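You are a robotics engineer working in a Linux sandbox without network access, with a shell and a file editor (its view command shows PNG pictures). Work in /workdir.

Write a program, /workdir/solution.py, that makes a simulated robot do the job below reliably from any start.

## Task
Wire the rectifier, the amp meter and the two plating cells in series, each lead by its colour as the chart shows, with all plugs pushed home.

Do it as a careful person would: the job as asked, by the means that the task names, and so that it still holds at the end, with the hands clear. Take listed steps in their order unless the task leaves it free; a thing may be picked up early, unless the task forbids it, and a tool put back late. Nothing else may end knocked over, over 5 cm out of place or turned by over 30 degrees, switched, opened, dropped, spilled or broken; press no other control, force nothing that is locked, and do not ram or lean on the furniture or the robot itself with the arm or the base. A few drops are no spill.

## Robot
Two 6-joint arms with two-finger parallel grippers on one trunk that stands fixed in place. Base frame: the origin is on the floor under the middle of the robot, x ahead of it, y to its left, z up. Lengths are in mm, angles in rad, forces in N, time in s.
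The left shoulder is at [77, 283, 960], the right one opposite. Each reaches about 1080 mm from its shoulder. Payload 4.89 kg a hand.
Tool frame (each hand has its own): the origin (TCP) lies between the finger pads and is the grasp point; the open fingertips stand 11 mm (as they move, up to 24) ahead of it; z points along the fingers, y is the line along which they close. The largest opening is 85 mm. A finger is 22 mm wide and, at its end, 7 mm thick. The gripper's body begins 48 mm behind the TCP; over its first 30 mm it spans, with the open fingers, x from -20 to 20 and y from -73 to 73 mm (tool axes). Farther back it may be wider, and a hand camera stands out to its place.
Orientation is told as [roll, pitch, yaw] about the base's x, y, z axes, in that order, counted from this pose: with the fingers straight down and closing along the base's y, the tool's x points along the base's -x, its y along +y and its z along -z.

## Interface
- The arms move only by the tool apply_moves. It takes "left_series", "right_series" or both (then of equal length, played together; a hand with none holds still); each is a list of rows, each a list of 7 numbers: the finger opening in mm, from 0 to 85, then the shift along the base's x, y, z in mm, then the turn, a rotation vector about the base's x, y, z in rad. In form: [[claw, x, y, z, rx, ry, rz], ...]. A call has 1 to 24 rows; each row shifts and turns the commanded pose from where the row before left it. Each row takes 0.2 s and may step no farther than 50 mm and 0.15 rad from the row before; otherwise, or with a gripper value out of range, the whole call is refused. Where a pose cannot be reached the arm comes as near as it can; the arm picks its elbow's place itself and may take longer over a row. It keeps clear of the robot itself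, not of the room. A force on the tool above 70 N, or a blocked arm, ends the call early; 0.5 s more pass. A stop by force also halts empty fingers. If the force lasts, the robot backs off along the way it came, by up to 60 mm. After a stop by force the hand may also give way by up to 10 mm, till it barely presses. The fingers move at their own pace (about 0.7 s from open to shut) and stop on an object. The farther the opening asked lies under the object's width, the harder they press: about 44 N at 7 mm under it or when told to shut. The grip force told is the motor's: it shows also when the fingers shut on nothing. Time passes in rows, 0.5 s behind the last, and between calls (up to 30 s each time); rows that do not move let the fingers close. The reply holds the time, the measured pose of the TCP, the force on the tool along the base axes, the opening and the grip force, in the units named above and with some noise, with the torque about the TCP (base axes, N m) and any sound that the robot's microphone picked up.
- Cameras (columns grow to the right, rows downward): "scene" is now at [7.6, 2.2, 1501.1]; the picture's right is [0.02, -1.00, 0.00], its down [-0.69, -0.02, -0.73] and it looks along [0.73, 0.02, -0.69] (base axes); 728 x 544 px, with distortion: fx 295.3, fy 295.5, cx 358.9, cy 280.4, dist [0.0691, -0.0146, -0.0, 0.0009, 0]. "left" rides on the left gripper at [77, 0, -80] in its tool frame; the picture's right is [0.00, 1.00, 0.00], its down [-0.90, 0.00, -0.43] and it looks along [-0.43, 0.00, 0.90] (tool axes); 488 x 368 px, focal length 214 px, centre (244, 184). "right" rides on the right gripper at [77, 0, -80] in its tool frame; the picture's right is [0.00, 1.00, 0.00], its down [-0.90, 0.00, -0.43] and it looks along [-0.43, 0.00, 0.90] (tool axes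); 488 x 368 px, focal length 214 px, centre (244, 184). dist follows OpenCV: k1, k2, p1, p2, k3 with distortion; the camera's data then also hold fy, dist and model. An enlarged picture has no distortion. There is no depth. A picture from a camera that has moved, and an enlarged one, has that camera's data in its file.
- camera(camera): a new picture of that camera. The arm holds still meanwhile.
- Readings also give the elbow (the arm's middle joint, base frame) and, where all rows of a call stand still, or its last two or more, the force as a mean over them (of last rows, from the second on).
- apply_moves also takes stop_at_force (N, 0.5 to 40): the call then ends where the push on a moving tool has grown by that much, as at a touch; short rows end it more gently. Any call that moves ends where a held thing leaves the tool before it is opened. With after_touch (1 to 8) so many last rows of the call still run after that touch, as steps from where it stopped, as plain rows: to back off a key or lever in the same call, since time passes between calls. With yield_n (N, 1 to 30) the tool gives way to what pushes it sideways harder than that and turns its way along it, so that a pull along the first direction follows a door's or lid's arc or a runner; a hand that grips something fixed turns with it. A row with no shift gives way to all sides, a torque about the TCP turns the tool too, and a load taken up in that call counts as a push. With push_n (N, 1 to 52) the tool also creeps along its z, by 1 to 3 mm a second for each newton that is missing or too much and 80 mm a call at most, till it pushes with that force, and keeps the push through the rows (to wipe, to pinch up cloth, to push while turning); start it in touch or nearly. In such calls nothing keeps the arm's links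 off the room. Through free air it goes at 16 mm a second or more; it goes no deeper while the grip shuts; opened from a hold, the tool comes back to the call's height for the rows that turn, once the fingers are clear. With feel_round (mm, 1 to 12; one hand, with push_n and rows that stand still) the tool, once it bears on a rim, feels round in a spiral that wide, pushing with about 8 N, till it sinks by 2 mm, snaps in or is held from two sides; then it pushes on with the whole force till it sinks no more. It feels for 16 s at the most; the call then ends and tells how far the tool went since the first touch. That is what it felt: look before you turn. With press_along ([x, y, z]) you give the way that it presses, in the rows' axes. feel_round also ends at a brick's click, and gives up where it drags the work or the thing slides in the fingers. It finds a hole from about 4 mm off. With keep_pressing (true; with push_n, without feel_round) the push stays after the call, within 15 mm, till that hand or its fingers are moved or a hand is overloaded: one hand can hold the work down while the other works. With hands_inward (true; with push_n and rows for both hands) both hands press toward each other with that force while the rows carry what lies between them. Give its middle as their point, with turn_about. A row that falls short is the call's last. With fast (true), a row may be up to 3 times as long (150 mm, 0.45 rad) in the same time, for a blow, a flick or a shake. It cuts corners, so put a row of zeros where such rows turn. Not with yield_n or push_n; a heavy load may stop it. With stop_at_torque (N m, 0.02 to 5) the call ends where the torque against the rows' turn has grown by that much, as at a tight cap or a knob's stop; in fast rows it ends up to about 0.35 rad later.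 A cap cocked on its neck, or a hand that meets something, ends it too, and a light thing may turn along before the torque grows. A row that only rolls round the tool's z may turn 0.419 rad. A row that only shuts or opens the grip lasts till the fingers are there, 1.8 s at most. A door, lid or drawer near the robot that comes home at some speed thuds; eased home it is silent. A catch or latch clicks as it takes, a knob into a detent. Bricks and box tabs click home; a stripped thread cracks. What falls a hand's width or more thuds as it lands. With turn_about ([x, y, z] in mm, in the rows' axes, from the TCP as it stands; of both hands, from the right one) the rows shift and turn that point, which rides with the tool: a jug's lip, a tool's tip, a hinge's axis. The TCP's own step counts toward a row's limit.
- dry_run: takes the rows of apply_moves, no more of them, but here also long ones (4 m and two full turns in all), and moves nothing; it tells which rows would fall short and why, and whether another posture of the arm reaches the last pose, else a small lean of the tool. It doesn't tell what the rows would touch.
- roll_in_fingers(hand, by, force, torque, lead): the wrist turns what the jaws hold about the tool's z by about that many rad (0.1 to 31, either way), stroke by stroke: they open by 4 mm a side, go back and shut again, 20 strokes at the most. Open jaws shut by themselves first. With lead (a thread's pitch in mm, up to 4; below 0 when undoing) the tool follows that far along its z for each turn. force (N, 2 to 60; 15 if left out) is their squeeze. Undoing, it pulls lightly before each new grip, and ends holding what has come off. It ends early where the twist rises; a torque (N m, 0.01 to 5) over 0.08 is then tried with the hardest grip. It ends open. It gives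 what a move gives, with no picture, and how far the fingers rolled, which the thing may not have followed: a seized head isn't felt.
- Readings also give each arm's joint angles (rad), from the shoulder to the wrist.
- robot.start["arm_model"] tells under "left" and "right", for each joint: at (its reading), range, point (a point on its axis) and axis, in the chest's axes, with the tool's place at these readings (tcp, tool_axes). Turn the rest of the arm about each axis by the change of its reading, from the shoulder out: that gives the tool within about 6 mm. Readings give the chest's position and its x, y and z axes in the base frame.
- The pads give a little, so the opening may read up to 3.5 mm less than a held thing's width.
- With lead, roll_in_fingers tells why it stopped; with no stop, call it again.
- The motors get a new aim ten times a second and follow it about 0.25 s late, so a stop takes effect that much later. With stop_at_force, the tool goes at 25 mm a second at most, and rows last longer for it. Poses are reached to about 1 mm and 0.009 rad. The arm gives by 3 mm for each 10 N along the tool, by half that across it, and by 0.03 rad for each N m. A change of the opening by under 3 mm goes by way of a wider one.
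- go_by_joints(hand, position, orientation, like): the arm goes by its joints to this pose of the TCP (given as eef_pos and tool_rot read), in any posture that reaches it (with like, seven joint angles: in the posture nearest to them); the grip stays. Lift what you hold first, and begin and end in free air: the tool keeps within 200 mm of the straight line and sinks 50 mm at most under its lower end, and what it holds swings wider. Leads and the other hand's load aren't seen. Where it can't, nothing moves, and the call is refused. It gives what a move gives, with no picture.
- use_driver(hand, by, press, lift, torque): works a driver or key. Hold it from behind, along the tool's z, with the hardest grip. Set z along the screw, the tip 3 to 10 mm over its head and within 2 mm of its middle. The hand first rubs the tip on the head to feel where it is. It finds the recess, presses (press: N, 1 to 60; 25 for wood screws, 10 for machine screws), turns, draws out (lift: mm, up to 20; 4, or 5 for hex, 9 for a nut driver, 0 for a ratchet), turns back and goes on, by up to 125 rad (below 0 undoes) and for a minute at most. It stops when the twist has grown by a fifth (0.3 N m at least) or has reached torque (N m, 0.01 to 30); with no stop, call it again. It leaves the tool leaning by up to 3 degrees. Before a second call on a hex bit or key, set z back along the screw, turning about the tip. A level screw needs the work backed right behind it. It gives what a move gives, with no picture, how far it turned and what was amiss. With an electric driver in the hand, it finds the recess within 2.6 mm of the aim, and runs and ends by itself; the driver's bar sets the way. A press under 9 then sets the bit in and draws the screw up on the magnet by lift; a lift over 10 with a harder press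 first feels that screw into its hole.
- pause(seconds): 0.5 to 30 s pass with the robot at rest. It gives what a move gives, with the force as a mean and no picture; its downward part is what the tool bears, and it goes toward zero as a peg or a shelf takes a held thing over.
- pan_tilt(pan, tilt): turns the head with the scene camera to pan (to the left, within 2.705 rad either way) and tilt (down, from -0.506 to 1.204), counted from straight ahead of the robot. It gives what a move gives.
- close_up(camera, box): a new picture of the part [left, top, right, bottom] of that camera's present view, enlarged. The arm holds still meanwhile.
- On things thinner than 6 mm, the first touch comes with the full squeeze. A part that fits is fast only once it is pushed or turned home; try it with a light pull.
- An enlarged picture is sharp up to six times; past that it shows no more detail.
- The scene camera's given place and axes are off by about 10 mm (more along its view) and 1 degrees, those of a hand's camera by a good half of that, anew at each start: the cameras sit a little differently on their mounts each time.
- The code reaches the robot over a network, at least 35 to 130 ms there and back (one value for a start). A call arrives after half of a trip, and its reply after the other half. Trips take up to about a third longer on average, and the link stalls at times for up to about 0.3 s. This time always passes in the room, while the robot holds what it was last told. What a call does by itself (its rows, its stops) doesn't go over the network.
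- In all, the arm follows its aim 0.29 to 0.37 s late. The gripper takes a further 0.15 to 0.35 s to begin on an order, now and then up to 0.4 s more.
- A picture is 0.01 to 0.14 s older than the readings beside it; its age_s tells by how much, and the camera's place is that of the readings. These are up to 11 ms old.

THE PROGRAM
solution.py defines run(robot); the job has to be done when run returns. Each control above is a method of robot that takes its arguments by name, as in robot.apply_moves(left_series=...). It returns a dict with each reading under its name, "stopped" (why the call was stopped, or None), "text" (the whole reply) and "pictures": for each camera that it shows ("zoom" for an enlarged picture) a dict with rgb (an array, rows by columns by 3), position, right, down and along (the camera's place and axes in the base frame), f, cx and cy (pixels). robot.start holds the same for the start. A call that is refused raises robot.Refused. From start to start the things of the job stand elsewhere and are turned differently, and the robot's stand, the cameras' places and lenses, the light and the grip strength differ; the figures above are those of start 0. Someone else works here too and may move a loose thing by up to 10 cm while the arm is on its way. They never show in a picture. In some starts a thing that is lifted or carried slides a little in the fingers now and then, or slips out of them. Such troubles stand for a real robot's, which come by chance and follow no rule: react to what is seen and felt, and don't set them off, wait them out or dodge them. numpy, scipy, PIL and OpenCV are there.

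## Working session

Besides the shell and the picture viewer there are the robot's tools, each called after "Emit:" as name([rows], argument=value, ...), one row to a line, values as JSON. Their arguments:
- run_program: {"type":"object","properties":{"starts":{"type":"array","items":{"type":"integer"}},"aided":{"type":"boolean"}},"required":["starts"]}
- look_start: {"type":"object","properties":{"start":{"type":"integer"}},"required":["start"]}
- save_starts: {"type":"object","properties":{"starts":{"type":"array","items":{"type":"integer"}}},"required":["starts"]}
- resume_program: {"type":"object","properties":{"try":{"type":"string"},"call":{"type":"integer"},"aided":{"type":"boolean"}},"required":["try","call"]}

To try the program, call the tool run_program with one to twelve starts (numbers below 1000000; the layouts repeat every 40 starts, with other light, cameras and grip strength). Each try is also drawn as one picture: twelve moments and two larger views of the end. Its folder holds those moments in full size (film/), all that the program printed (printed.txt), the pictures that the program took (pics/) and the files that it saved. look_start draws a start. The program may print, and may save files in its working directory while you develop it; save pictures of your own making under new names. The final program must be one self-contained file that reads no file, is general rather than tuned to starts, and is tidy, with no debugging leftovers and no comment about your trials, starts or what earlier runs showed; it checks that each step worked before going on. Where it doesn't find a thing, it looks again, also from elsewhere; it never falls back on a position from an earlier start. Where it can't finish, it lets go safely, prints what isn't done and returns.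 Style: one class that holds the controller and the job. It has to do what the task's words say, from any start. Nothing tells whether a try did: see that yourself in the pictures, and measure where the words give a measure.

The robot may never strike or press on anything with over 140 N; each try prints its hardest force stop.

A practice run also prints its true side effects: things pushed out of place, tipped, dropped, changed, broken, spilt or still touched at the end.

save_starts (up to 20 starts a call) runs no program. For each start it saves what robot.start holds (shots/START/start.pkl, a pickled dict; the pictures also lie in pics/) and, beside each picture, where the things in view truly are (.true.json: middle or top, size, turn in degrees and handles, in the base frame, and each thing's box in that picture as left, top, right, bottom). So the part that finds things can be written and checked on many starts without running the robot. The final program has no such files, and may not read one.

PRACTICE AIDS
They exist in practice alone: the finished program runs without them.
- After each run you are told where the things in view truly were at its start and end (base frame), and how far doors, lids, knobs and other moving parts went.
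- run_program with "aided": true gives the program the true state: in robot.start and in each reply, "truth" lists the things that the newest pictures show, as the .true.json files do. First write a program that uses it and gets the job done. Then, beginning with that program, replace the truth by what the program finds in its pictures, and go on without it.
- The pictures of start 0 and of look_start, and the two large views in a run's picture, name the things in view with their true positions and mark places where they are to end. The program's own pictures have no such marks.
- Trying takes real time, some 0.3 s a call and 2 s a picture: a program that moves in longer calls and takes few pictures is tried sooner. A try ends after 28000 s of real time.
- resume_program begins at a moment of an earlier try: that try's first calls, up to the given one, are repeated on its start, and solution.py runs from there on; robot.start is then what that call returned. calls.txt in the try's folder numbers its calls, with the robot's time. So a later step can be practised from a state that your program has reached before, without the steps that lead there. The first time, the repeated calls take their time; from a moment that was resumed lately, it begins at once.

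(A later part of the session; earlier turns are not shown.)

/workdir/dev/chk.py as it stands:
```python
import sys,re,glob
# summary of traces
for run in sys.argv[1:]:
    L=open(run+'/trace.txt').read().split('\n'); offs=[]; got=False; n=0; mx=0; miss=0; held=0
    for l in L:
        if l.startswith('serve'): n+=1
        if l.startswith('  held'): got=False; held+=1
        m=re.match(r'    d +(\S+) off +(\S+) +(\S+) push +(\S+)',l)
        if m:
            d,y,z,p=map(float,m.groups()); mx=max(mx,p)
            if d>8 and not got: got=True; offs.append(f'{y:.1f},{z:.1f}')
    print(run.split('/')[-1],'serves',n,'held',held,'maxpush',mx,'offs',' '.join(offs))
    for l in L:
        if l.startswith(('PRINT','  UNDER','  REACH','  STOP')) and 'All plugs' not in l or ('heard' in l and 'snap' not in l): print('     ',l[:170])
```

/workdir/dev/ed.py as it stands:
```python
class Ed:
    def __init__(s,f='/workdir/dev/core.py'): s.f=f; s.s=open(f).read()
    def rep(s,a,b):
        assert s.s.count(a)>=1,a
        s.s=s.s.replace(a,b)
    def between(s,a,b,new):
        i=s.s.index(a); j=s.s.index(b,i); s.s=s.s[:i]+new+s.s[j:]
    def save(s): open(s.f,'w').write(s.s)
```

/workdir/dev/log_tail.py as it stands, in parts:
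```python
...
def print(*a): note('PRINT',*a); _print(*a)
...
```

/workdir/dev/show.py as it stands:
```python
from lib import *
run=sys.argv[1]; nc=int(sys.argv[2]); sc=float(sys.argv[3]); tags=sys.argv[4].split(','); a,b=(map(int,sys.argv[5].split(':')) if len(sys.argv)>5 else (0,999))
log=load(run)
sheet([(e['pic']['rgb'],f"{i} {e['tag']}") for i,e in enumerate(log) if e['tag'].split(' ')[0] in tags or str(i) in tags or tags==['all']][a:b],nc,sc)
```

Emit:
run_program(starts=[173,138,179,170,218,219,213,207,212,203,201,206], aided=true)

```text
start 173: the program ran to its end; ended at 744 s after 440 calls; force stops 0; side effects: none; picture: runs/027_start173/film.png
truly, at the start (base frame, mm): red lead middle [658.0, 154.0, 743.0]; red plug middle [757.0, 171.0, 746.0], turned -108.0 degrees; red plug middle [727.0, 80.0, 746.0], turned -108.0 degrees; yellow lead middle [585.0, -27.0, 743.0]; yellow plug middle [674.0, 23.0, 746.0], turned -89.0 degrees; yellow plug middle [676.0, -73.0, 746.0], turned -89.0 degrees; blue lead middle [588.0, -177.0, 743.0]; blue plug middle [675.0, -127.0, 746.0], turned -88.0 degrees; blue plug middle [679.0, -222.0, 746.0], turned -88.0 degrees; black lead middle [544.0, 29.0, 691.0]; black plug middle [679.0, 318.0, 748.0], turned -76.0 degrees; black plug middle [677.0, -268.0, 748.0], turned -108.0 degrees; rectifier middle [859.0, 205.0, 799.0], turned -92.0 degrees
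truly, at the end (base frame, mm): red lead middle [722.0, 119.0, 774.0]; red plug middle [796.0, 175.0, 785.0], turned -91.0 degrees; red plug middle [822.0, 70.0, 785.0], turned -93.0 degrees; yellow lead middle [732.0, -38.0, 772.0]; yellow plug middle [817.0, 6.0, 785.0], turned -94.0 degrees; yellow plug middle [823.0, -81.0, 785.0], turned -90.0 degrees; blue lead middle [733.0, -196.0, 773.0]; blue plug middle [823.0, -145.0, 785.0], turned -90.0 degrees; blue plug middle [818.0, -245.0, 785.0], turned -86.0 degrees; black lead middle [653.0, -53.0, 754.0]; black plug middle [798.0, 239.0, 785.0], turned -91.0 degrees; black plug middle [822.0, -309.0, 785.0], turned -87.0 degrees
All plugs are home.

start 138: the program ran to its end; ended at 887 s after 517 calls; force stops 0; side effects: none; picture: runs/027_start138/film.png
truly, at the start (base frame, mm): red lead middle [687.0, 193.0, 745.0]; red plug middle [786.0, 216.0, 746.0], turned -105.0 degrees; red plug middle [761.0, 124.0, 746.0], turned -105.0 degrees; yellow lead middle [696.0, -68.0, 744.0]; yellow plug middle [744.0, 22.0, 746.0], turned -55.0 degrees; yellow plug middle [797.0, -57.0, 746.0], turned -57.0 degrees; blue lead middle [654.0, -191.0, 744.0]; blue plug middle [755.0, -185.0, 746.0], turned -114.0 degrees; blue plug middle [716.0, -272.0, 746.0], turned -113.0 degrees; black lead middle [717.0, 62.0, 743.0]; black plug middle [905.0, 338.0, 746.0], turned -98.0 degrees; black plug middle [817.0, -256.0, 746.0], turned -99.0 degrees; rectifier middle [929.0, 220.0, 799.0], turned -92.0 degrees
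truly, at the end (base frame, mm): red lead middle [782.0, 132.0, 774.0]; red plug middle [866.0, 190.0, 785.0], turned -92.0 degrees; red plug middle [873.0, 77.0, 785.0], turned -90.0 degrees; yellow lead middle [785.0, -38.0, 764.0]; yellow plug middle [873.0, 13.0, 785.0], turned -90.0 degrees; yellow plug middle [868.0, -79.0, 785.0], turned -87.0 degrees; blue lead middle [784.0, -192.0, 770.0]; blue plug middle [872.0, -143.0, 785.0], turned -88.0 degrees; blue plug middle [871.0, -249.0, 785.0], turned -90.0 degrees; black lead middle [740.0, 17.0, 753.0]; black plug middle [867.0, 254.0, 785.0], turned -92.0 degrees; black plug middle [871.0, -313.0, 785.0], turned -91.0 degrees
All plugs are home.

start 179: the program ran to its end; ended at 837 s after 492 calls; force stops 0; side effects: none; picture: runs/027_start179/film.png
truly, at the start (base frame, mm): red lead middle [608.0, 143.0, 745.0]; red plug middle [669.0, 225.0, 746.0], turned -65.0 degrees; red plug middle [708.0, 138.0, 746.0], turned -64.0 degrees; yellow lead middle [595.0, 46.0, 744.0]; yellow plug middle [689.0, 75.0, 747.0], turned -106.0 degrees; yellow plug middle [677.0, -17.0, 746.0], turned -98.0 degrees; blue lead middle [572.0, -172.0, 743.0]; blue plug middle [649.0, -106.0, 746.0], turned -77.0 degrees; blue plug middle [670.0, -199.0, 746.0], turned -77.0 degrees; black lead middle [481.0, 42.0, 672.0]; black plug middle [566.0, 351.0, 748.0], turned -64.0 degrees; black plug middle [634.0, -228.0, 748.0], turned -102.0 degrees; rectifier middle [835.0, 265.0, 799.0], turned -90.0 degrees; nickel cell middle [812.0, -224.0, 801.0], turned -93.0 degrees
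truly, at the end (base frame, mm): red lead middle [684.0, 183.0, 772.0]; red plug middle [773.0, 233.0, 785.0], turned -90.0 degrees; red plug middle [771.0, 129.0, 785.0], turned -92.0 degrees; yellow lead middle [679.0, 14.0, 771.0]; yellow plug middle [767.0, 66.0, 785.0], turned -93.0 degrees; yellow plug middle [765.0, -40.0, 785.0], turned -86.0 degrees; blue lead middle [673.0, -143.0, 773.0]; blue plug middle [769.0, -104.0, 785.0], turned -86.0 degrees; blue plug middle [754.0, -190.0, 785.0], turned -93.0 degrees; black lead middle [589.0, 14.0, 755.0]; black plug middle [773.0, 297.0, 785.0], turned -90.0 degrees; black plug middle [751.0, -253.0, 785.0], turned 118.0 degrees; rectifier middle [835.0, 265.0, 799.0], turned -90.0 degrees; nickel cell middle [814.0, -225.0, 801.0], turned -93.0 degrees
All plugs are home.

start 170: the program ran to its end; ended at 797 s after 445 calls; force stops 0; side effects: none; picture: runs/027_start170/film.png
truly, at the start (base frame, mm): red lead middle [579.0, 261.0, 743.0]; red plug middle [680.0, 272.0, 746.0], turned -112.0 degrees; red plug middle [645.0, 184.0, 746.0], turned -112.0 degrees; yellow lead middle [541.0, -2.0, 743.0]; yellow plug middle [599.0, 81.0, 746.0], turned -63.0 degrees; yellow plug middle [642.0, -5.0, 746.0], turned -63.0 degrees; blue lead middle [624.0, -243.0, 743.0]; blue plug middle [672.0, -155.0, 746.0], turned -56.0 degrees; blue plug middle [726.0, -233.0, 746.0], turned -56.0 degrees; black lead middle [486.0, 71.0, 679.0]; black plug middle [626.0, 352.0, 748.0], turned -75.0 degrees; black plug middle [601.0, -224.0, 748.0], turned -110.0 degrees; copper cell middle [831.0, -69.0, 801.0], turned -91.0 degrees; nickel cell middle [825.0, -231.0, 801.0], turned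 -90.0 degrees; amp meter middle [827.0, 89.0, 794.0], turned -93.0 degrees
truly, at the end (base frame, mm): red lead middle [676.0, 180.0, 774.0]; red plug middle [757.0, 237.0, 785.0], turned -93.0 degrees; red plug middle [771.0, 123.0, 785.0], turned -92.0 degrees; yellow lead middle [682.0, 14.0, 773.0]; yellow plug middle [768.0, 60.0, 785.0], turned -93.0 degrees; yellow plug middle [772.0, -35.0, 785.0], turned -92.0 degrees; blue lead middle [682.0, -150.0, 767.0]; blue plug middle [770.0, -98.0, 785.0], turned -92.0 degrees; blue plug middle [766.0, -201.0, 785.0], turned -89.0 degrees; black lead middle [600.0, 36.0, 755.0]; black plug middle [760.0, 301.0, 785.0], turned -93.0 degrees; black plug middle [767.0, -265.0, 785.0], turned -90.0 degrees; rectifier middle [820.0, 266.0, 799.0], turned -93.0 degrees; nickel cell middle [829.0, -232.0, 801.0], turned -89.0 degrees
black lead at the nickel cell: the fingers met something over the plug
All plugs are home.

start 218: the program ran to its end; ended at 944 s after 562 calls; force stops 0; side effects: none; picture: runs/027_start218/film.png
truly, at the start (base frame, mm): red lead middle [687.0, 193.0, 745.0]; red plug middle [786.0, 216.0, 746.0], turned -105.0 degrees; red plug middle [761.0, 124.0, 746.0], turned -105.0 degrees; yellow lead middle [696.0, -68.0, 744.0]; yellow plug middle [744.0, 22.0, 746.0], turned -55.0 degrees; yellow plug middle [797.0, -57.0, 746.0], turned -57.0 degrees; blue lead middle [654.0, -191.0, 744.0]; blue plug middle [755.0, -185.0, 746.0], turned -114.0 degrees; blue plug middle [716.0, -272.0, 746.0], turned -113.0 degrees; black lead middle [717.0, 62.0, 743.0]; black plug middle [905.0, 338.0, 746.0], turned -98.0 degrees; black plug middle [817.0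, -256.0, 746.0], turned -99.0 degrees; nickel cell middle [928.0, -282.0, 801.0], turned -89.0 degrees; copper cell middle [918.0, -110.0, 801.0], turned -84.0 degrees
truly, at the end (base frame, mm): red lead middle [782.0, 132.0, 774.0]; red plug middle [865.0, 190.0, 785.0], turned -92.0 degrees; red plug middle [873.0, 77.0, 785.0], turned -90.0 degrees; yellow lead middle [780.0, -38.0, 765.0]; yellow plug middle [873.0, 13.0, 785.0], turned -90.0 degrees; yellow plug middle [857.0, -82.0, 785.0], turned -86.0 degrees; blue lead middle [779.0, -199.0, 770.0]; blue plug middle [862.0, -145.0, 785.0], turned -86.0 degrees; blue plug middle [871.0, -250.0, 785.0], turned -89.0 degrees; black lead middle [738.0, 16.0, 754.0]; black plug middle [868.0, 254.0, 785.0], turned -92.0 degrees; black plug middle [873.0, -314.0, 785.0], turned -90.0 degrees
black lead at the nickel cell: the plug has moved
All plugs are home.

start 219: the program ran to its end; ended at 788 s after 477 calls; force stops 0; side effects: none; picture: runs/027_start219/film.png
truly, at the start (base frame, mm): red lead middle [608.0, 143.0, 745.0]; red plug middle [669.0, 225.0, 746.0], turned -65.0 degrees; red plug middle [708.0, 138.0, 746.0], turned -64.0 degrees; yellow lead middle [595.0, 46.0, 744.0]; yellow plug middle [689.0, 75.0, 747.0], turned -106.0 degrees; yellow plug middle [677.0, -17.0, 746.0], turned -98.0 degrees; blue lead middle [572.0, -172.0, 743.0]; blue plug middle [649.0, -106.0, 746.0], turned -77.0 degrees; blue plug middle [670.0, -199.0, 746.0], turned -77.0 degrees; black lead middle [481.0, 42.0, 672.0]; black plug middle [566.0, 351.0, 748.0], turned -64.0 degrees; black plug middle [634.0, -228.0, 748.0], turned -102.0 degrees; rectifier middle [835.0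, 265.0, 799.0], turned -90.0 degrees; nickel cell middle [812.0, -224.0, 801.0], turned -93.0 degrees; copper cell middle [826.0, -67.0, 801.0], turned -87.0 degrees
truly, at the end (base frame, mm): red lead middle [684.0, 184.0, 771.0]; red plug middle [773.0, 233.0, 785.0], turned -90.0 degrees; red plug middle [771.0, 130.0, 785.0], turned -94.0 degrees; yellow lead middle [682.0, 18.0, 771.0]; yellow plug middle [766.0, 66.0, 785.0], turned -95.0 degrees; yellow plug middle [773.0, -34.0, 785.0], turned -90.0 degrees; blue lead middle [676.0, -138.0, 773.0]; blue plug middle [773.0, -98.0, 785.0], turned -90.0 degrees; blue plug middle [754.0, -191.0, 785.0], turned -92.0 degrees; black lead middle [590.0, 13.0, 755.0]; black plug middle [773.0, 297.0, 785.0], turned -90.0 degrees; black plug middle [752.0, -255.0, 785.0], turned 92.0 degrees; rectifier middle [835.0, 265.0, 799.0], turned -90.0 degrees; nickel cell middle [815.0, -225.0, 801.0], turned -92.0 degrees
All plugs are home.

start 213: the program ran to its end; ended at 858 s after 480 calls; force stops 0; side effects: none; picture: runs/027_start213/film.png
truly, at the start (base frame, mm): red lead middle [658.0, 154.0, 743.0]; red plug middle [757.0, 171.0, 746.0], turned -108.0 degrees; red plug middle [727.0, 80.0, 746.0], turned -108.0 degrees; yellow lead middle [585.0, -27.0, 743.0]; yellow plug middle [674.0, 23.0, 746.0], turned -89.0 degrees; yellow plug middle [676.0, -73.0, 746.0], turned -89.0 degrees; blue lead middle [588.0, -177.0, 743.0]; blue plug middle [675.0, -127.0, 746.0], turned -88.0 degrees; blue plug middle [679.0, -222.0, 746.0], turned -88.0 degrees; black lead middle [544.0, 29.0, 691.0]; black plug middle [679.0, 318.0, 748.0], turned -76.0 degrees; black plug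 middle [677.0, -268.0, 748.0], turned -108.0 degrees; rectifier middle [859.0, 205.0, 799.0], turned -92.0 degrees; nickel cell middle [873.0, -273.0, 801.0], turned -87.0 degrees; amp meter middle [862.0, 37.0, 794.0], turned -96.0 degrees; copper cell middle [885.0, -113.0, 801.0], turned -90.0 degrees
truly, at the end (base frame, mm): red lead middle [721.0, 120.0, 773.0]; red plug middle [796.0, 175.0, 785.0], turned -92.0 degrees; red plug middle [821.0, 70.0, 785.0], turned -95.0 degrees; yellow lead middle [731.0, -38.0, 772.0]; yellow plug middle [815.0, 6.0, 785.0], turned -95.0 degrees; yellow plug middle [823.0, -81.0, 785.0], turned -90.0 degrees; blue lead middle [732.0, -194.0, 774.0]; blue plug middle [823.0, -145.0, 785.0], turned -90.0 degrees; blue plug middle [818.0, -243.0, 785.0], turned -88.0 degrees; black lead middle [649.0, -49.0, 754.0]; black plug middle [798.0, 239.0, 785.0], turned -91.0 degrees; black plug middle [819.0, -307.0, 785.0], turned -89.0 degrees
All plugs are home.

start 207: the program ran to its end; ended at 876 s after 515 calls; force stops 0; side effects: none; picture: runs/027_start207/film.png
truly, at the start (base frame, mm): red lead middle [673.0, 215.0, 743.0]; red plug middle [730.0, 298.0, 746.0], turned -63.0 degrees; red plug middle [774.0, 213.0, 746.0], turned -63.0 degrees; yellow lead middle [710.0, 29.0, 743.0]; yellow plug middle [796.0, 83.0, 746.0], turned -86.0 degrees; yellow plug middle [802.0, -13.0, 746.0], turned -86.0 degrees; blue lead middle [715.0, -127.0, 744.0]; blue plug middle [798.0, -70.0, 746.0], turned -83.0 degrees; blue plug middle [809.0, -164.0, 746.0], turned -83.0 degrees; black lead middle [638.0, 173.0, 742.0]; black plug middle [791.0, 469.0, 746.0], turned -91.0 degrees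; black plug middle [777.0, -131.0, 746.0], turned -91.0 degrees
truly, at the end (base frame, mm): red lead middle [784.0, 226.0, 773.0]; red plug middle [872.0, 280.0, 785.0], turned -88.0 degrees; red plug middle [872.0, 176.0, 785.0], turned -90.0 degrees; yellow lead middle [784.0, 65.0, 773.0]; yellow plug middle [872.0, 112.0, 785.0], turned -91.0 degrees; yellow plug middle [873.0, 19.0, 785.0], turned -90.0 degrees; blue lead middle [787.0, -92.0, 767.0]; blue plug middle [873.0, -45.0, 785.0], turned -90.0 degrees; blue plug middle [873.0, -138.0, 785.0], turned -90.0 degrees; black lead middle [732.0, 98.0, 754.0]; black plug middle [870.0, 344.0, 785.0], turned -88.0 degrees; black plug middle [873.0, -202.0, 785.0], turned -90.0 degrees
All plugs are home.

start 212: the program ran to its end; ended at 827 s after 500 calls; force stops 0; side effects: none; picture: runs/027_start212/film.png
truly, at the start (base frame, mm): red lead middle [681.0, 47.0, 743.0]; red plug middle [739.0, 130.0, 746.0], turned -63.0 degrees; red plug middle [782.0, 46.0, 746.0], turned -63.0 degrees; yellow lead middle [617.0, -126.0, 746.0]; yellow plug middle [673.0, -41.0, 746.0], turned -61.0 degrees; yellow plug middle [718.0, -125.0, 746.0], turned -62.0 degrees; blue lead middle [716.0, -237.0, 743.0]; blue plug middle [817.0, -237.0, 746.0], turned -118.0 degrees; blue plug middle [773.0, -321.0, 746.0], turned -118.0 degrees; black lead middle [628.0, -99.0, 742.0]; black plug middle [750.0, 212.0, 746.0], turned -85.0 degrees; black plug middle [798.0, -386.0, 746.0], turned -85.0 degrees
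truly, at the end (base frame, mm): red lead middle [775.0, 28.0, 774.0]; red plug middle [852.0, 87.0, 785.0], turned -85.0 degrees; red plug middle [873.0, -13.0, 785.0], turned -89.0 degrees; yellow lead middle [781.0, -133.0, 773.0]; yellow plug middle [872.0, -77.0, 785.0], turned -90.0 degrees; yellow plug middle [864.0, -187.0, 785.0], turned -85.0 degrees; blue lead middle [783.0, -302.0, 774.0]; blue plug middle [871.0, -251.0, 785.0], turned -85.0 degrees; blue plug middle [873.0, -347.0, 785.0], turned -91.0 degrees; black lead middle [693.0, -127.0, 752.0]; black plug middle [846.0, 151.0, 785.0], turned -85.0 degrees; black plug middle [873.0, -412.0, 785.0], turned -90.0 degrees
All plugs are home.

start 203: the program ran to its end; ended at 795 s after 500 calls; force stops 0; side effects: none; picture: runs/027_start203/film.png
truly, at the start (base frame, mm): red lead middle [569.0, 114.0, 743.0]; red plug middle [666.0, 144.0, 746.0], turned -101.0 degrees; red plug middle [648.0, 51.0, 746.0], turned -101.0 degrees; yellow lead middle [586.0, -109.0, 743.0]; yellow plug middle [648.0, -34.0, 746.0], turned -72.0 degrees; yellow plug middle [693.0, -125.0, 746.0], turned -73.0 degrees; blue lead middle [567.0, -101.0, 746.0]; blue plug middle [669.0, -76.0, 746.0], turned -100.0 degrees; blue plug middle [640.0, -165.0, 746.0], turned -102.0 degrees; black lead middle [465.0, -60.0, 642.0]; black plug middle [559.0, 223.0, 747.0], turned -63.0 degrees; black plug middle [574.0, -333.0, 747.0], turned -113.0 degrees; copper cell middle [825.0, -164.0, 801.0], turned -91.0 degrees; nickel cell middle [807.0, -340.0, 801.0], turned -94.0 degrees; rectifier middle [816.0, 173.0, 799.0], turned -85.0 degrees
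truly, at the end (base frame, mm): red lead middle [676.0, 78.0, 774.0]; red plug middle [757.0, 136.0, 785.0], turned -85.0 degrees; red plug middle [771.0, 36.0, 785.0], turned -88.0 degrees; yellow lead middle [683.0, -80.0, 774.0]; yellow plug middle [773.0, -28.0, 785.0], turned -89.0 degrees; yellow plug middle [770.0, -133.0, 785.0], turned -91.0 degrees; blue lead middle [672.0, -242.0, 773.0]; blue plug middle [769.0, -197.0, 785.0], turned -91.0 degrees; blue plug middle [749.0, -304.0, 785.0], turned -94.0 degrees; black lead middle [577.0, -98.0, 755.0]; black plug middle [751.0, 199.0, 785.0], turned -85.0 degrees; black plug middle [744.0, -367.0, 785.0], turned -109.0 degrees; nickel cell middle [809.0, -340.0, 801.0], turned -94.0 degrees; carbon pad middle [790.0, 595.0, 744.0], turned -90.0 degrees
All plugs are home.

start 201: the program ran to its end; ended at 830 s after 502 calls; force stops 0; side effects: none; picture: runs/027_start201/film.png
truly, at the start (base frame, mm): red lead middle [731.0, 200.0, 743.0]; red plug middle [812.0, 259.0, 746.0], turned -84.0 degrees; red plug middle [827.0, 165.0, 746.0], turned -82.0 degrees; yellow lead middle [620.0, -38.0, 746.0]; yellow plug middle [712.0, 7.0, 746.0], turned -92.0 degrees; yellow plug middle [707.0, -89.0, 746.0], turned -92.0 degrees; blue lead middle [673.0, -258.0, 743.0]; blue plug middle [747.0, -188.0, 746.0], turned -74.0 degrees; blue plug middle [772.0, -280.0, 746.0], turned -74.0 degrees; black lead middle [643.0, -87.0, 743.0]; black plug middle [803.0, 206.0, 746.0], turned -91.0 degrees; black plug middle [774.0, -393.0, 746.0], turned -93.0 degrees; rectifier middle [928.0, 165.0, 799.0], turned -86.0 degrees; nickel cell middle [915.0, -319.0, 801.0], turned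 -95.0 degrees
truly, at the end (base frame, mm): red lead middle [778.0, 67.0, 768.0]; red plug middle [868.0, 129.0, 785.0], turned -86.0 degrees; red plug middle [859.0, 14.0, 785.0], turned -80.0 degrees; yellow lead middle [783.0, -94.0, 773.0]; yellow plug middle [870.0, -49.0, 785.0], turned -80.0 degrees; yellow plug middle [873.0, -126.0, 785.0], turned -90.0 degrees; blue lead middle [784.0, -237.0, 773.0]; blue plug middle [873.0, -190.0, 785.0], turned -90.0 degrees; blue plug middle [871.0, -287.0, 785.0], turned -91.0 degrees; black lead middle [693.0, -85.0, 752.0]; black plug middle [864.0, 193.0, 785.0], turned -86.0 degrees; black plug middle [870.0, -350.0, 785.0], turned -92.0 degrees
All plugs are home.

start 206: the program ran to its end; ended at 805 s after 473 calls; force stops 0; side effects: none; picture: runs/027_start206/film.png
truly, at the start (base frame, mm): red lead middle [610.0, 212.0, 743.0]; red plug middle [694.0, 268.0, 746.0], turned -84.0 degrees; red plug middle [704.0, 173.0, 746.0], turned -84.0 degrees; yellow lead middle [536.0, 63.0, 743.0]; yellow plug middle [631.0, 99.0, 746.0], turned -97.0 degrees; yellow plug middle [619.0, 4.0, 746.0], turned -97.0 degrees; blue lead middle [618.0, -193.0, 743.0]; blue plug middle [719.0, -184.0, 746.0], turned -113.0 degrees; blue plug middle [682.0, -272.0, 746.0], turned -113.0 degrees; black lead middle [491.0, -67.0, 688.0]; black plug middle [625.0, 222.0, 748.0], turned -76.0 degrees; black plug middle [621.0, -363.0, 748.0], turned -108.0 degrees; nickel cell middle [809.0, -318.0, 801.0], turned -94.0 degrees; copper cell middle [830.0, -162.0, 801.0], turned -92.0 degrees
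truly, at the end (base frame, mm): red lead middle [675.0, 76.0, 769.0]; red plug middle [767.0, 138.0, 785.0], turned -85.0 degrees; red plug middle [755.0, 24.0, 785.0], turned -81.0 degrees; yellow lead middle [680.0, -90.0, 773.0]; yellow plug middle [765.0, -39.0, 785.0], turned -81.0 degrees; yellow plug middle [772.0, -129.0, 785.0], turned -91.0 degrees; blue lead middle [675.0, -232.0, 773.0]; blue plug middle [771.0, -193.0, 785.0], turned -92.0 degrees; blue plug middle [755.0, -284.0, 785.0], turned -92.0 degrees; black lead middle [584.0, -86.0, 754.0]; black plug middle [762.0, 202.0, 785.0], turned -85.0 degrees; black plug middle [753.0, -348.0, 785.0], turned -92.0 degrees; nickel cell middle [816.0, -318.0, 801.0], turned -92.0 degrees; carbon pad middle [790.0, 595.0, 744.0], turned -90.0 degrees
All plugs are home.
```

```bash
cd /workdir; python dev/chk.py runs/027_* | cut -c1-150; cd dev; grep -v '^    d ' ../runs/027_start170/trace.txt | tail -22 | cut -c1-200;  python show.py ../runs/027_start170 3 0.9 62,63,64,65,66,67,68,69
```

```text
027_start138 serves 9 held 8 maxpush 19.3 offs -0.1,-0.1 0.5,-0.4 0.5,0.6 -0.1,0.7 -0.2,0.4 0.3,0.3 0.4,0.4 -0.2,0.2
      PRINT search
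        UNDER 24 aside [ 15. -26.   0.] call 448 pic 80
027_start170 serves 9 held 8 maxpush 16.7 offs -0.0,0.1 0.3,-1.1 0.5,-0.4 0.5,-0.3 0.2,0.4 0.1,0.1 0.1,-0.3 0.6,0.1
        STOP call 366 ['play', 'play', 'move', '<genexpr>', 'reach_in'] stopped in row 3 (right hand): the force on the tool changed by as much as was
      PRINT black lead at the nickel cell: the fingers met something over the plug
        UNDER 25 aside [ 26. -15.   0.] call 384 pic 68
027_start173 serves 8 held 8 maxpush 17.4 offs -0.1,-0.3 -0.3,-0.4 0.2,-0.2 0.3,0.0 -0.3,0.2 -0.2,0.1 0.2,0.1 -0.2,-0.6
027_start179 serves 8 held 8 maxpush 20.6 offs 0.2,-0.2 0.1,-0.4 0.1,0.4 0.1,0.4 0.1,0.0 -0.0,-0.5 0.3,-0.2 0.0,0.2
        UNDER 12 aside [ -0. -10.   0.] call 420 pic 64
027_start201 serves 8 held 8 maxpush 19.7 offs 0.4,-0.4 -0.2,-0.0 -0.0,-0.2 0.3,0.7 0.0,0.1 -0.2,-0.2 0.2,0.1 -0.2,0.1
      PRINT slide 28.0 pic 23
        UNDER 0 aside [0. 0. 0.] call 433 pic 64
027_start203 serves 8 held 9 maxpush 16.4 offs 0.3,-0.1 0.0,-0.7 0.6,0.3 0.5,0.2 0.7,0.3 0.1,-1.7 0.5,0.1 0.2,-0.6
        STOP call 258 ['play', 'play', 'move', 'close_on', 'close_on'] stopped in row 2 (right hand): the force on the tool changed by as much as was 
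        STOP call 310 ['play', 'play', 'move', 'close_on', 'close_on'] stopped in row 2 (right hand): the force on the tool changed by as much as was 
027_start206 serves 8 held 9 maxpush 19.0 offs -0.1,-2.6 -0.5,-0.2 -0.5,0.3 -0.3,0.3 -0.1,0.3 -0.5,0.1 -0.1,-0.5 -0.5,-0.7
        UNDER 15 aside [20.  0.  0.] call 405 pic 66
027_start207 serves 8 held 8 maxpush 19.4 offs -0.1,-0.0 0.7,-0.3 0.7,-0.5 0.0,-0.0 0.4,0.1 -0.5,0.5 0.0,-0.1 -0.3,0.5
027_start212 serves 8 held 8 maxpush 17.7 offs 0.4,0.4 -0.4,-0.6 -0.6,-0.2 -0.4,-0.0 0.1,1.1 -0.4,0.0 -0.3,0.4 0.4,0.7
        REACH 147 ['play', 'move', 'travel'] row 3 (row 3: joint 3 at its end (1 is at the shoulder); short by 3.0 mm and 0.017 rad)
        REACH 148 ['play', 'move', 'travel'] row 1 (row 1: joint 3 at its end (1 is at the shoulder); short by 4.0 mm and 0.017 rad)
        REACH 214 ['play', 'move', 'travel'] row 4 (row 4: joint 3 at its end (1 is at the shoulder); short by 3.0 mm and 0.017 rad)
        UNDER -6 aside [0. 0. 0.] call 380 pic 57
        REACH 487 ['play', 'move', 'travel'] row 1 (row 1: joint 3 at its end (1 is at the shoulder); short by 5.0 mm and 0.017 rad)
027_start213 serves 8 held 8 maxpush 18.6 offs 0.0,-0.1 0.7,-1.0 0.4,-0.5 0.6,-0.1 0.1,0.1 0.5,-0.2 0.4,-0.4 0.0,0.2
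        UNDER -6 aside [0. 0. 0.] call 414 pic 64
027_start218 serves 10 held 8 maxpush 17.9 offs -0.1,-0.1 -0.5,-0.1 -0.3,0.6 0.1,-0.0 -0.1,0.6 -0.2,0.4 0.3,0.5 -0.6,0.0
        STOP call 46 ['play', 'play', 'move', 'close_on', 'close_on'] stopped in row 2 (right hand): the force on the tool changed by as much as was a
        STOP call 257 ['play', 'play', 'move', 'close_on', 'close_on'] stopped in row 2 (right hand): the force on the tool changed by as much as was 
        UNDER 25 aside [40.  0.  0.] call 373 pic 59
      PRINT black lead at the nickel cell: the plug has moved
      PRINT search
        UNDER 22 aside [ 15. -26.   0.] call 484 pic 82
027_start219 serves 8 held 8 maxpush 17.5 offs -0.2,-0.7 0.1,-1.8 0.3,-0.2 -0.5,0.4 0.1,0.3 -0.1,-0.0 -0.3,-0.3 0.8,-0.6
        UNDER 12 aside [ -0. -10.   0.] call 399 pic 64
serve ('nickel cell', -1) black call 360 pic 63 (array([ 662., -126.,  748.]), array([-11.,   0., -37.]), {'opening': 28.0, 'fit': True, 'way': 0, 'cost': 0.0}, 16)
  reach way 0 open 28.0 score 0.88 overhang 20
  STOP call 366 ['play', 'play', 'move', '<genexpr>', 'reach_in'] stopped in row 3 (right hand): the force on the tool changed by as much as was asked; the 
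PRINT black lead at the nickel cell: the fingers met something over the plug
  seated blue gap -0.0
survey pic 66 [('bla', 0.83)] seated 7
serve ('nickel cell', -1) black call 376 pic 67 (array([ 664., -126.,  747.]), array([ -7.,   0., -27.]), {'opening': 28.0, 'fit': True, 'way': 1, 'cost': 3.0}, 31)
  reach way 1 open 28.0 score 0.88 overhang 25
  UNDER 25 aside [ 26. -15.   0.] call 384 pic 68
  held black gap 16.9 at [-6.99  1.09 23.34] ang [ -0.3   0.2 -34.4] q 0.91
  call 411 heard: snap
  seated blue gap -0.0
  seated black gap 0.2
  seated black gap -0.4
  seated red gap -0.3
  seated red gap -0.7
  seated yellow gap -0.7
  seated yellow gap -0.5
  seated blue gap 0.4
  seated blue gap 0.1
  seated black gap 0.3
PRINT All plugs are home.
```

View /workdir/dev/g.png

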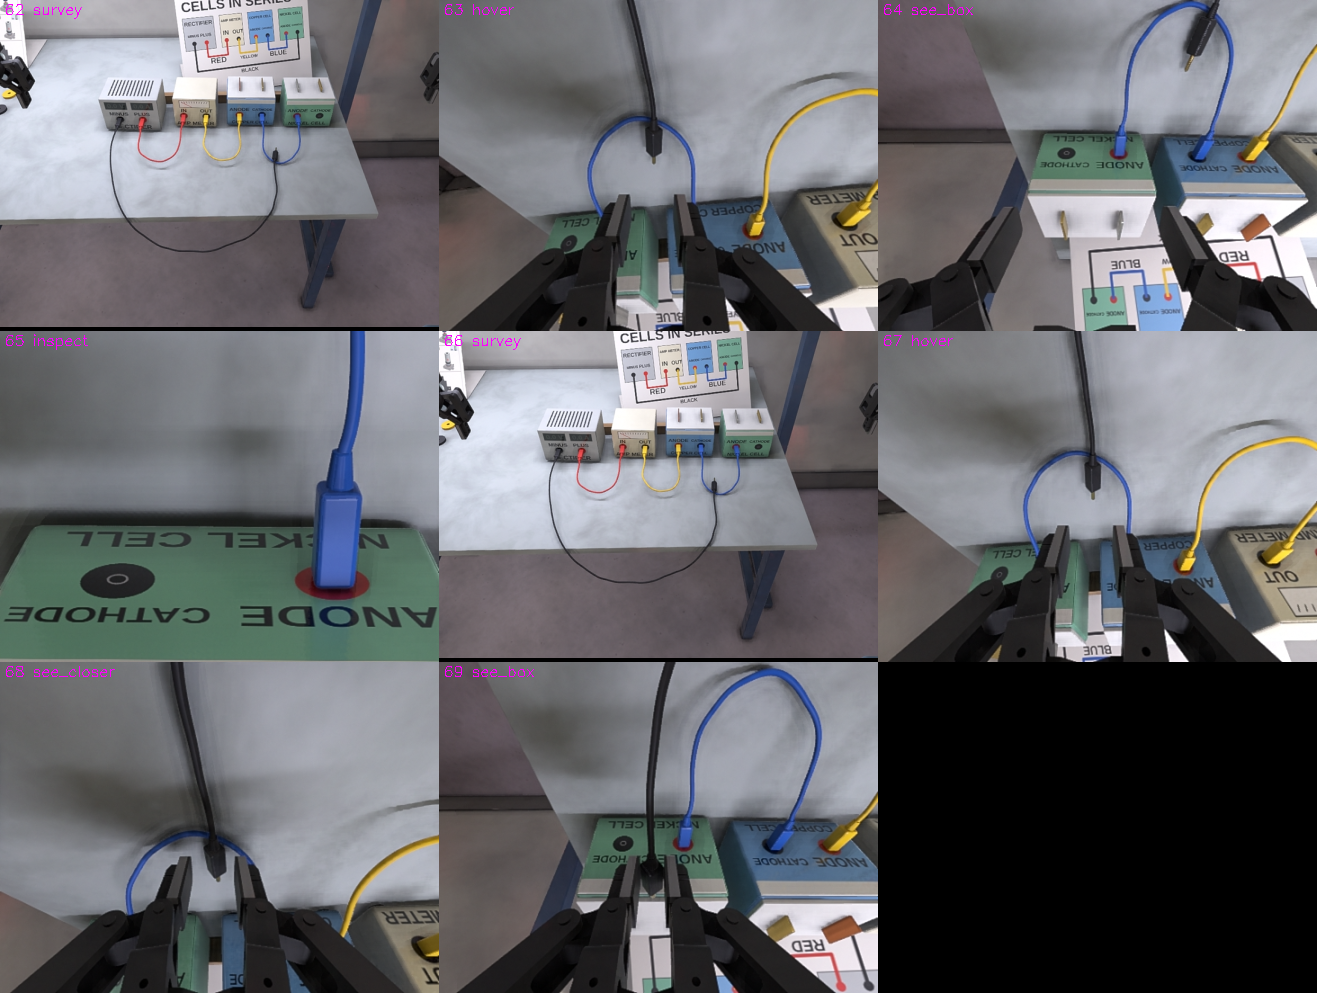

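```bash
cd /workdir/dev; python -m pyflakes core.py 2>&1 | head; awk 'length>118{print FILENAME": "FNR": "length}' core.py; python - <<'E'
import ast,re
src=open('core.py').read(); t=ast.parse(src)
names=[n.name for n in ast.walk(t) if isinstance(n,ast.FunctionDef)]+[x.id for n in t.body if isinstance(n,ast.Assign) for x in ast.walk(n.targets[0]) if isinstance(x,ast.Name)]
for n in sorted(set(names)):
    c=len(re.findall(r'\b'+n+r'\b',src))
    if c<2: print('unused',n)
for a in sorted(set(re.findall(r'self\.(\w+) *=',src))):
    if len(re.findall(r'self\.'+a+r'\b',src))<2: print('attr',a)
# unused arguments and locals
for f in ast.walk(t):
    if isinstance(f,ast.FunctionDef):
        loads={x.id for x in ast.walk(f) if isinstance(x,ast.Name) and isinstance(x.ctx,ast.Load)}
        stores={x.id for x in ast.walk(f) if isinstance(x,ast.Name) and isinstance(x.ctx,ast.Store)}|{a.arg for a in f.args.args}
        u=stores-loads-{'_','self'}
        if u: print(f.name,u)
E
grep -n -i -E 'start|trial|run [0-9]|debug|todo|truth' core.py | cut -c1-140
```

```text
python3.13: No module named pyflakes
unused __init__
208:def spokes(yaw, count, start=0.0, end=2 * np.pi):
210:    angles = start + (end - start) * (np.arange(count) + 0.5) / count
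310:    start = np.concatenate([np.zeros(6), [faces[names[0]]["middle"][2]]]
312:    fit = least_squares(lambda x: np.append(misfit(x), 0.2 * x[:6] / spread), start,
376:        starts = np.append(0, ends[:-1])
379:        along = points[edge] + spans[edge] * ((marks - starts[edge]) / (ends - starts)[edge])[:, None]
493:    def refine(start, pitch, roll):
494:        centre, axes, _ = fit_plug(view, colour, start[2], plug_axes(start[1], pitch, roll),
507:            start = max((guess(yaw, pitch) for yaw in yaws), key=lambda other: other[0])
508:            plugs += [refine(start, pitch, roll) for roll in (-0.4, 0.4)]
736:        self.state = dict(robot.start)
740:        self.head_picture = robot.start["pictures"]["scene"]
741:        self.start_poses = {hand: self.pose(hand) for hand in PARK}
867:        picture = self.robot.start["pictures"][hand]
868:        (start, start_axes), (place, axes) = self.start_poses[hand], self.pose(hand)
869:        turn = axes @ start_axes.T
870:        return dict(picture, position=place + turn @ (picture["position"] - start),
1210:        rest, start = self.load(hand), self.pose(hand)[0]
1225:                    or not self.holding(hand, 8) or np.linalg.norm(place - start) > 65):
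```

```bash
cd /workdir/dev && python - <<'E'
from ed import Ed
e=Ed()
e.rep('''        except (RuntimeError, self.robot.Refused) as trouble:
            print("Stopped:", trouble)
''','''        except Exception as trouble:    # whatever ends the job, the hands still have to let go
            print("Stopped:", trouble)
''')
e.save()
E
cp core.py core_v5.py; cp core.py ../solution.py; cd ..; python -c "import solution"; tail -32 solution.py; md5sum solution.py
```

```text
                    for name in self.hands:
                        self.inspect(self.take_turn(name), name)
                    if not self.open_sockets():
                        return True
            except RuntimeError as trouble:
                print(trouble)
            if self.misses > 2:
                raise RuntimeError("a plug is nowhere to be seen")
        return False

    def run(self):
        done = False
        try:
            done = self.wire()
        except Exception as trouble:    # whatever ends the job, the hands still have to let go
            print("Stopped:", trouble)
        for hand in PARK:
            try:
                self.let_go(hand)
                self.park(hand)
            except (RuntimeError, self.robot.Refused) as trouble:
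                print("Not done: the %s hand is not clear (%s)." % (hand, trouble))
        for name, side in self.open_sockets():
            print("Not done: the %s plug is not home in the %s." % (self.colours[name, side], name))
        if done:
            print("All plugs are home.")
        elif not self.open_sockets():
            print("Not done: the plugs could not all be checked at the end.")


def run(robot):
    Wiring(robot).run()
609e16f8db3a6430a0b090751878e7c1  solution.py
```

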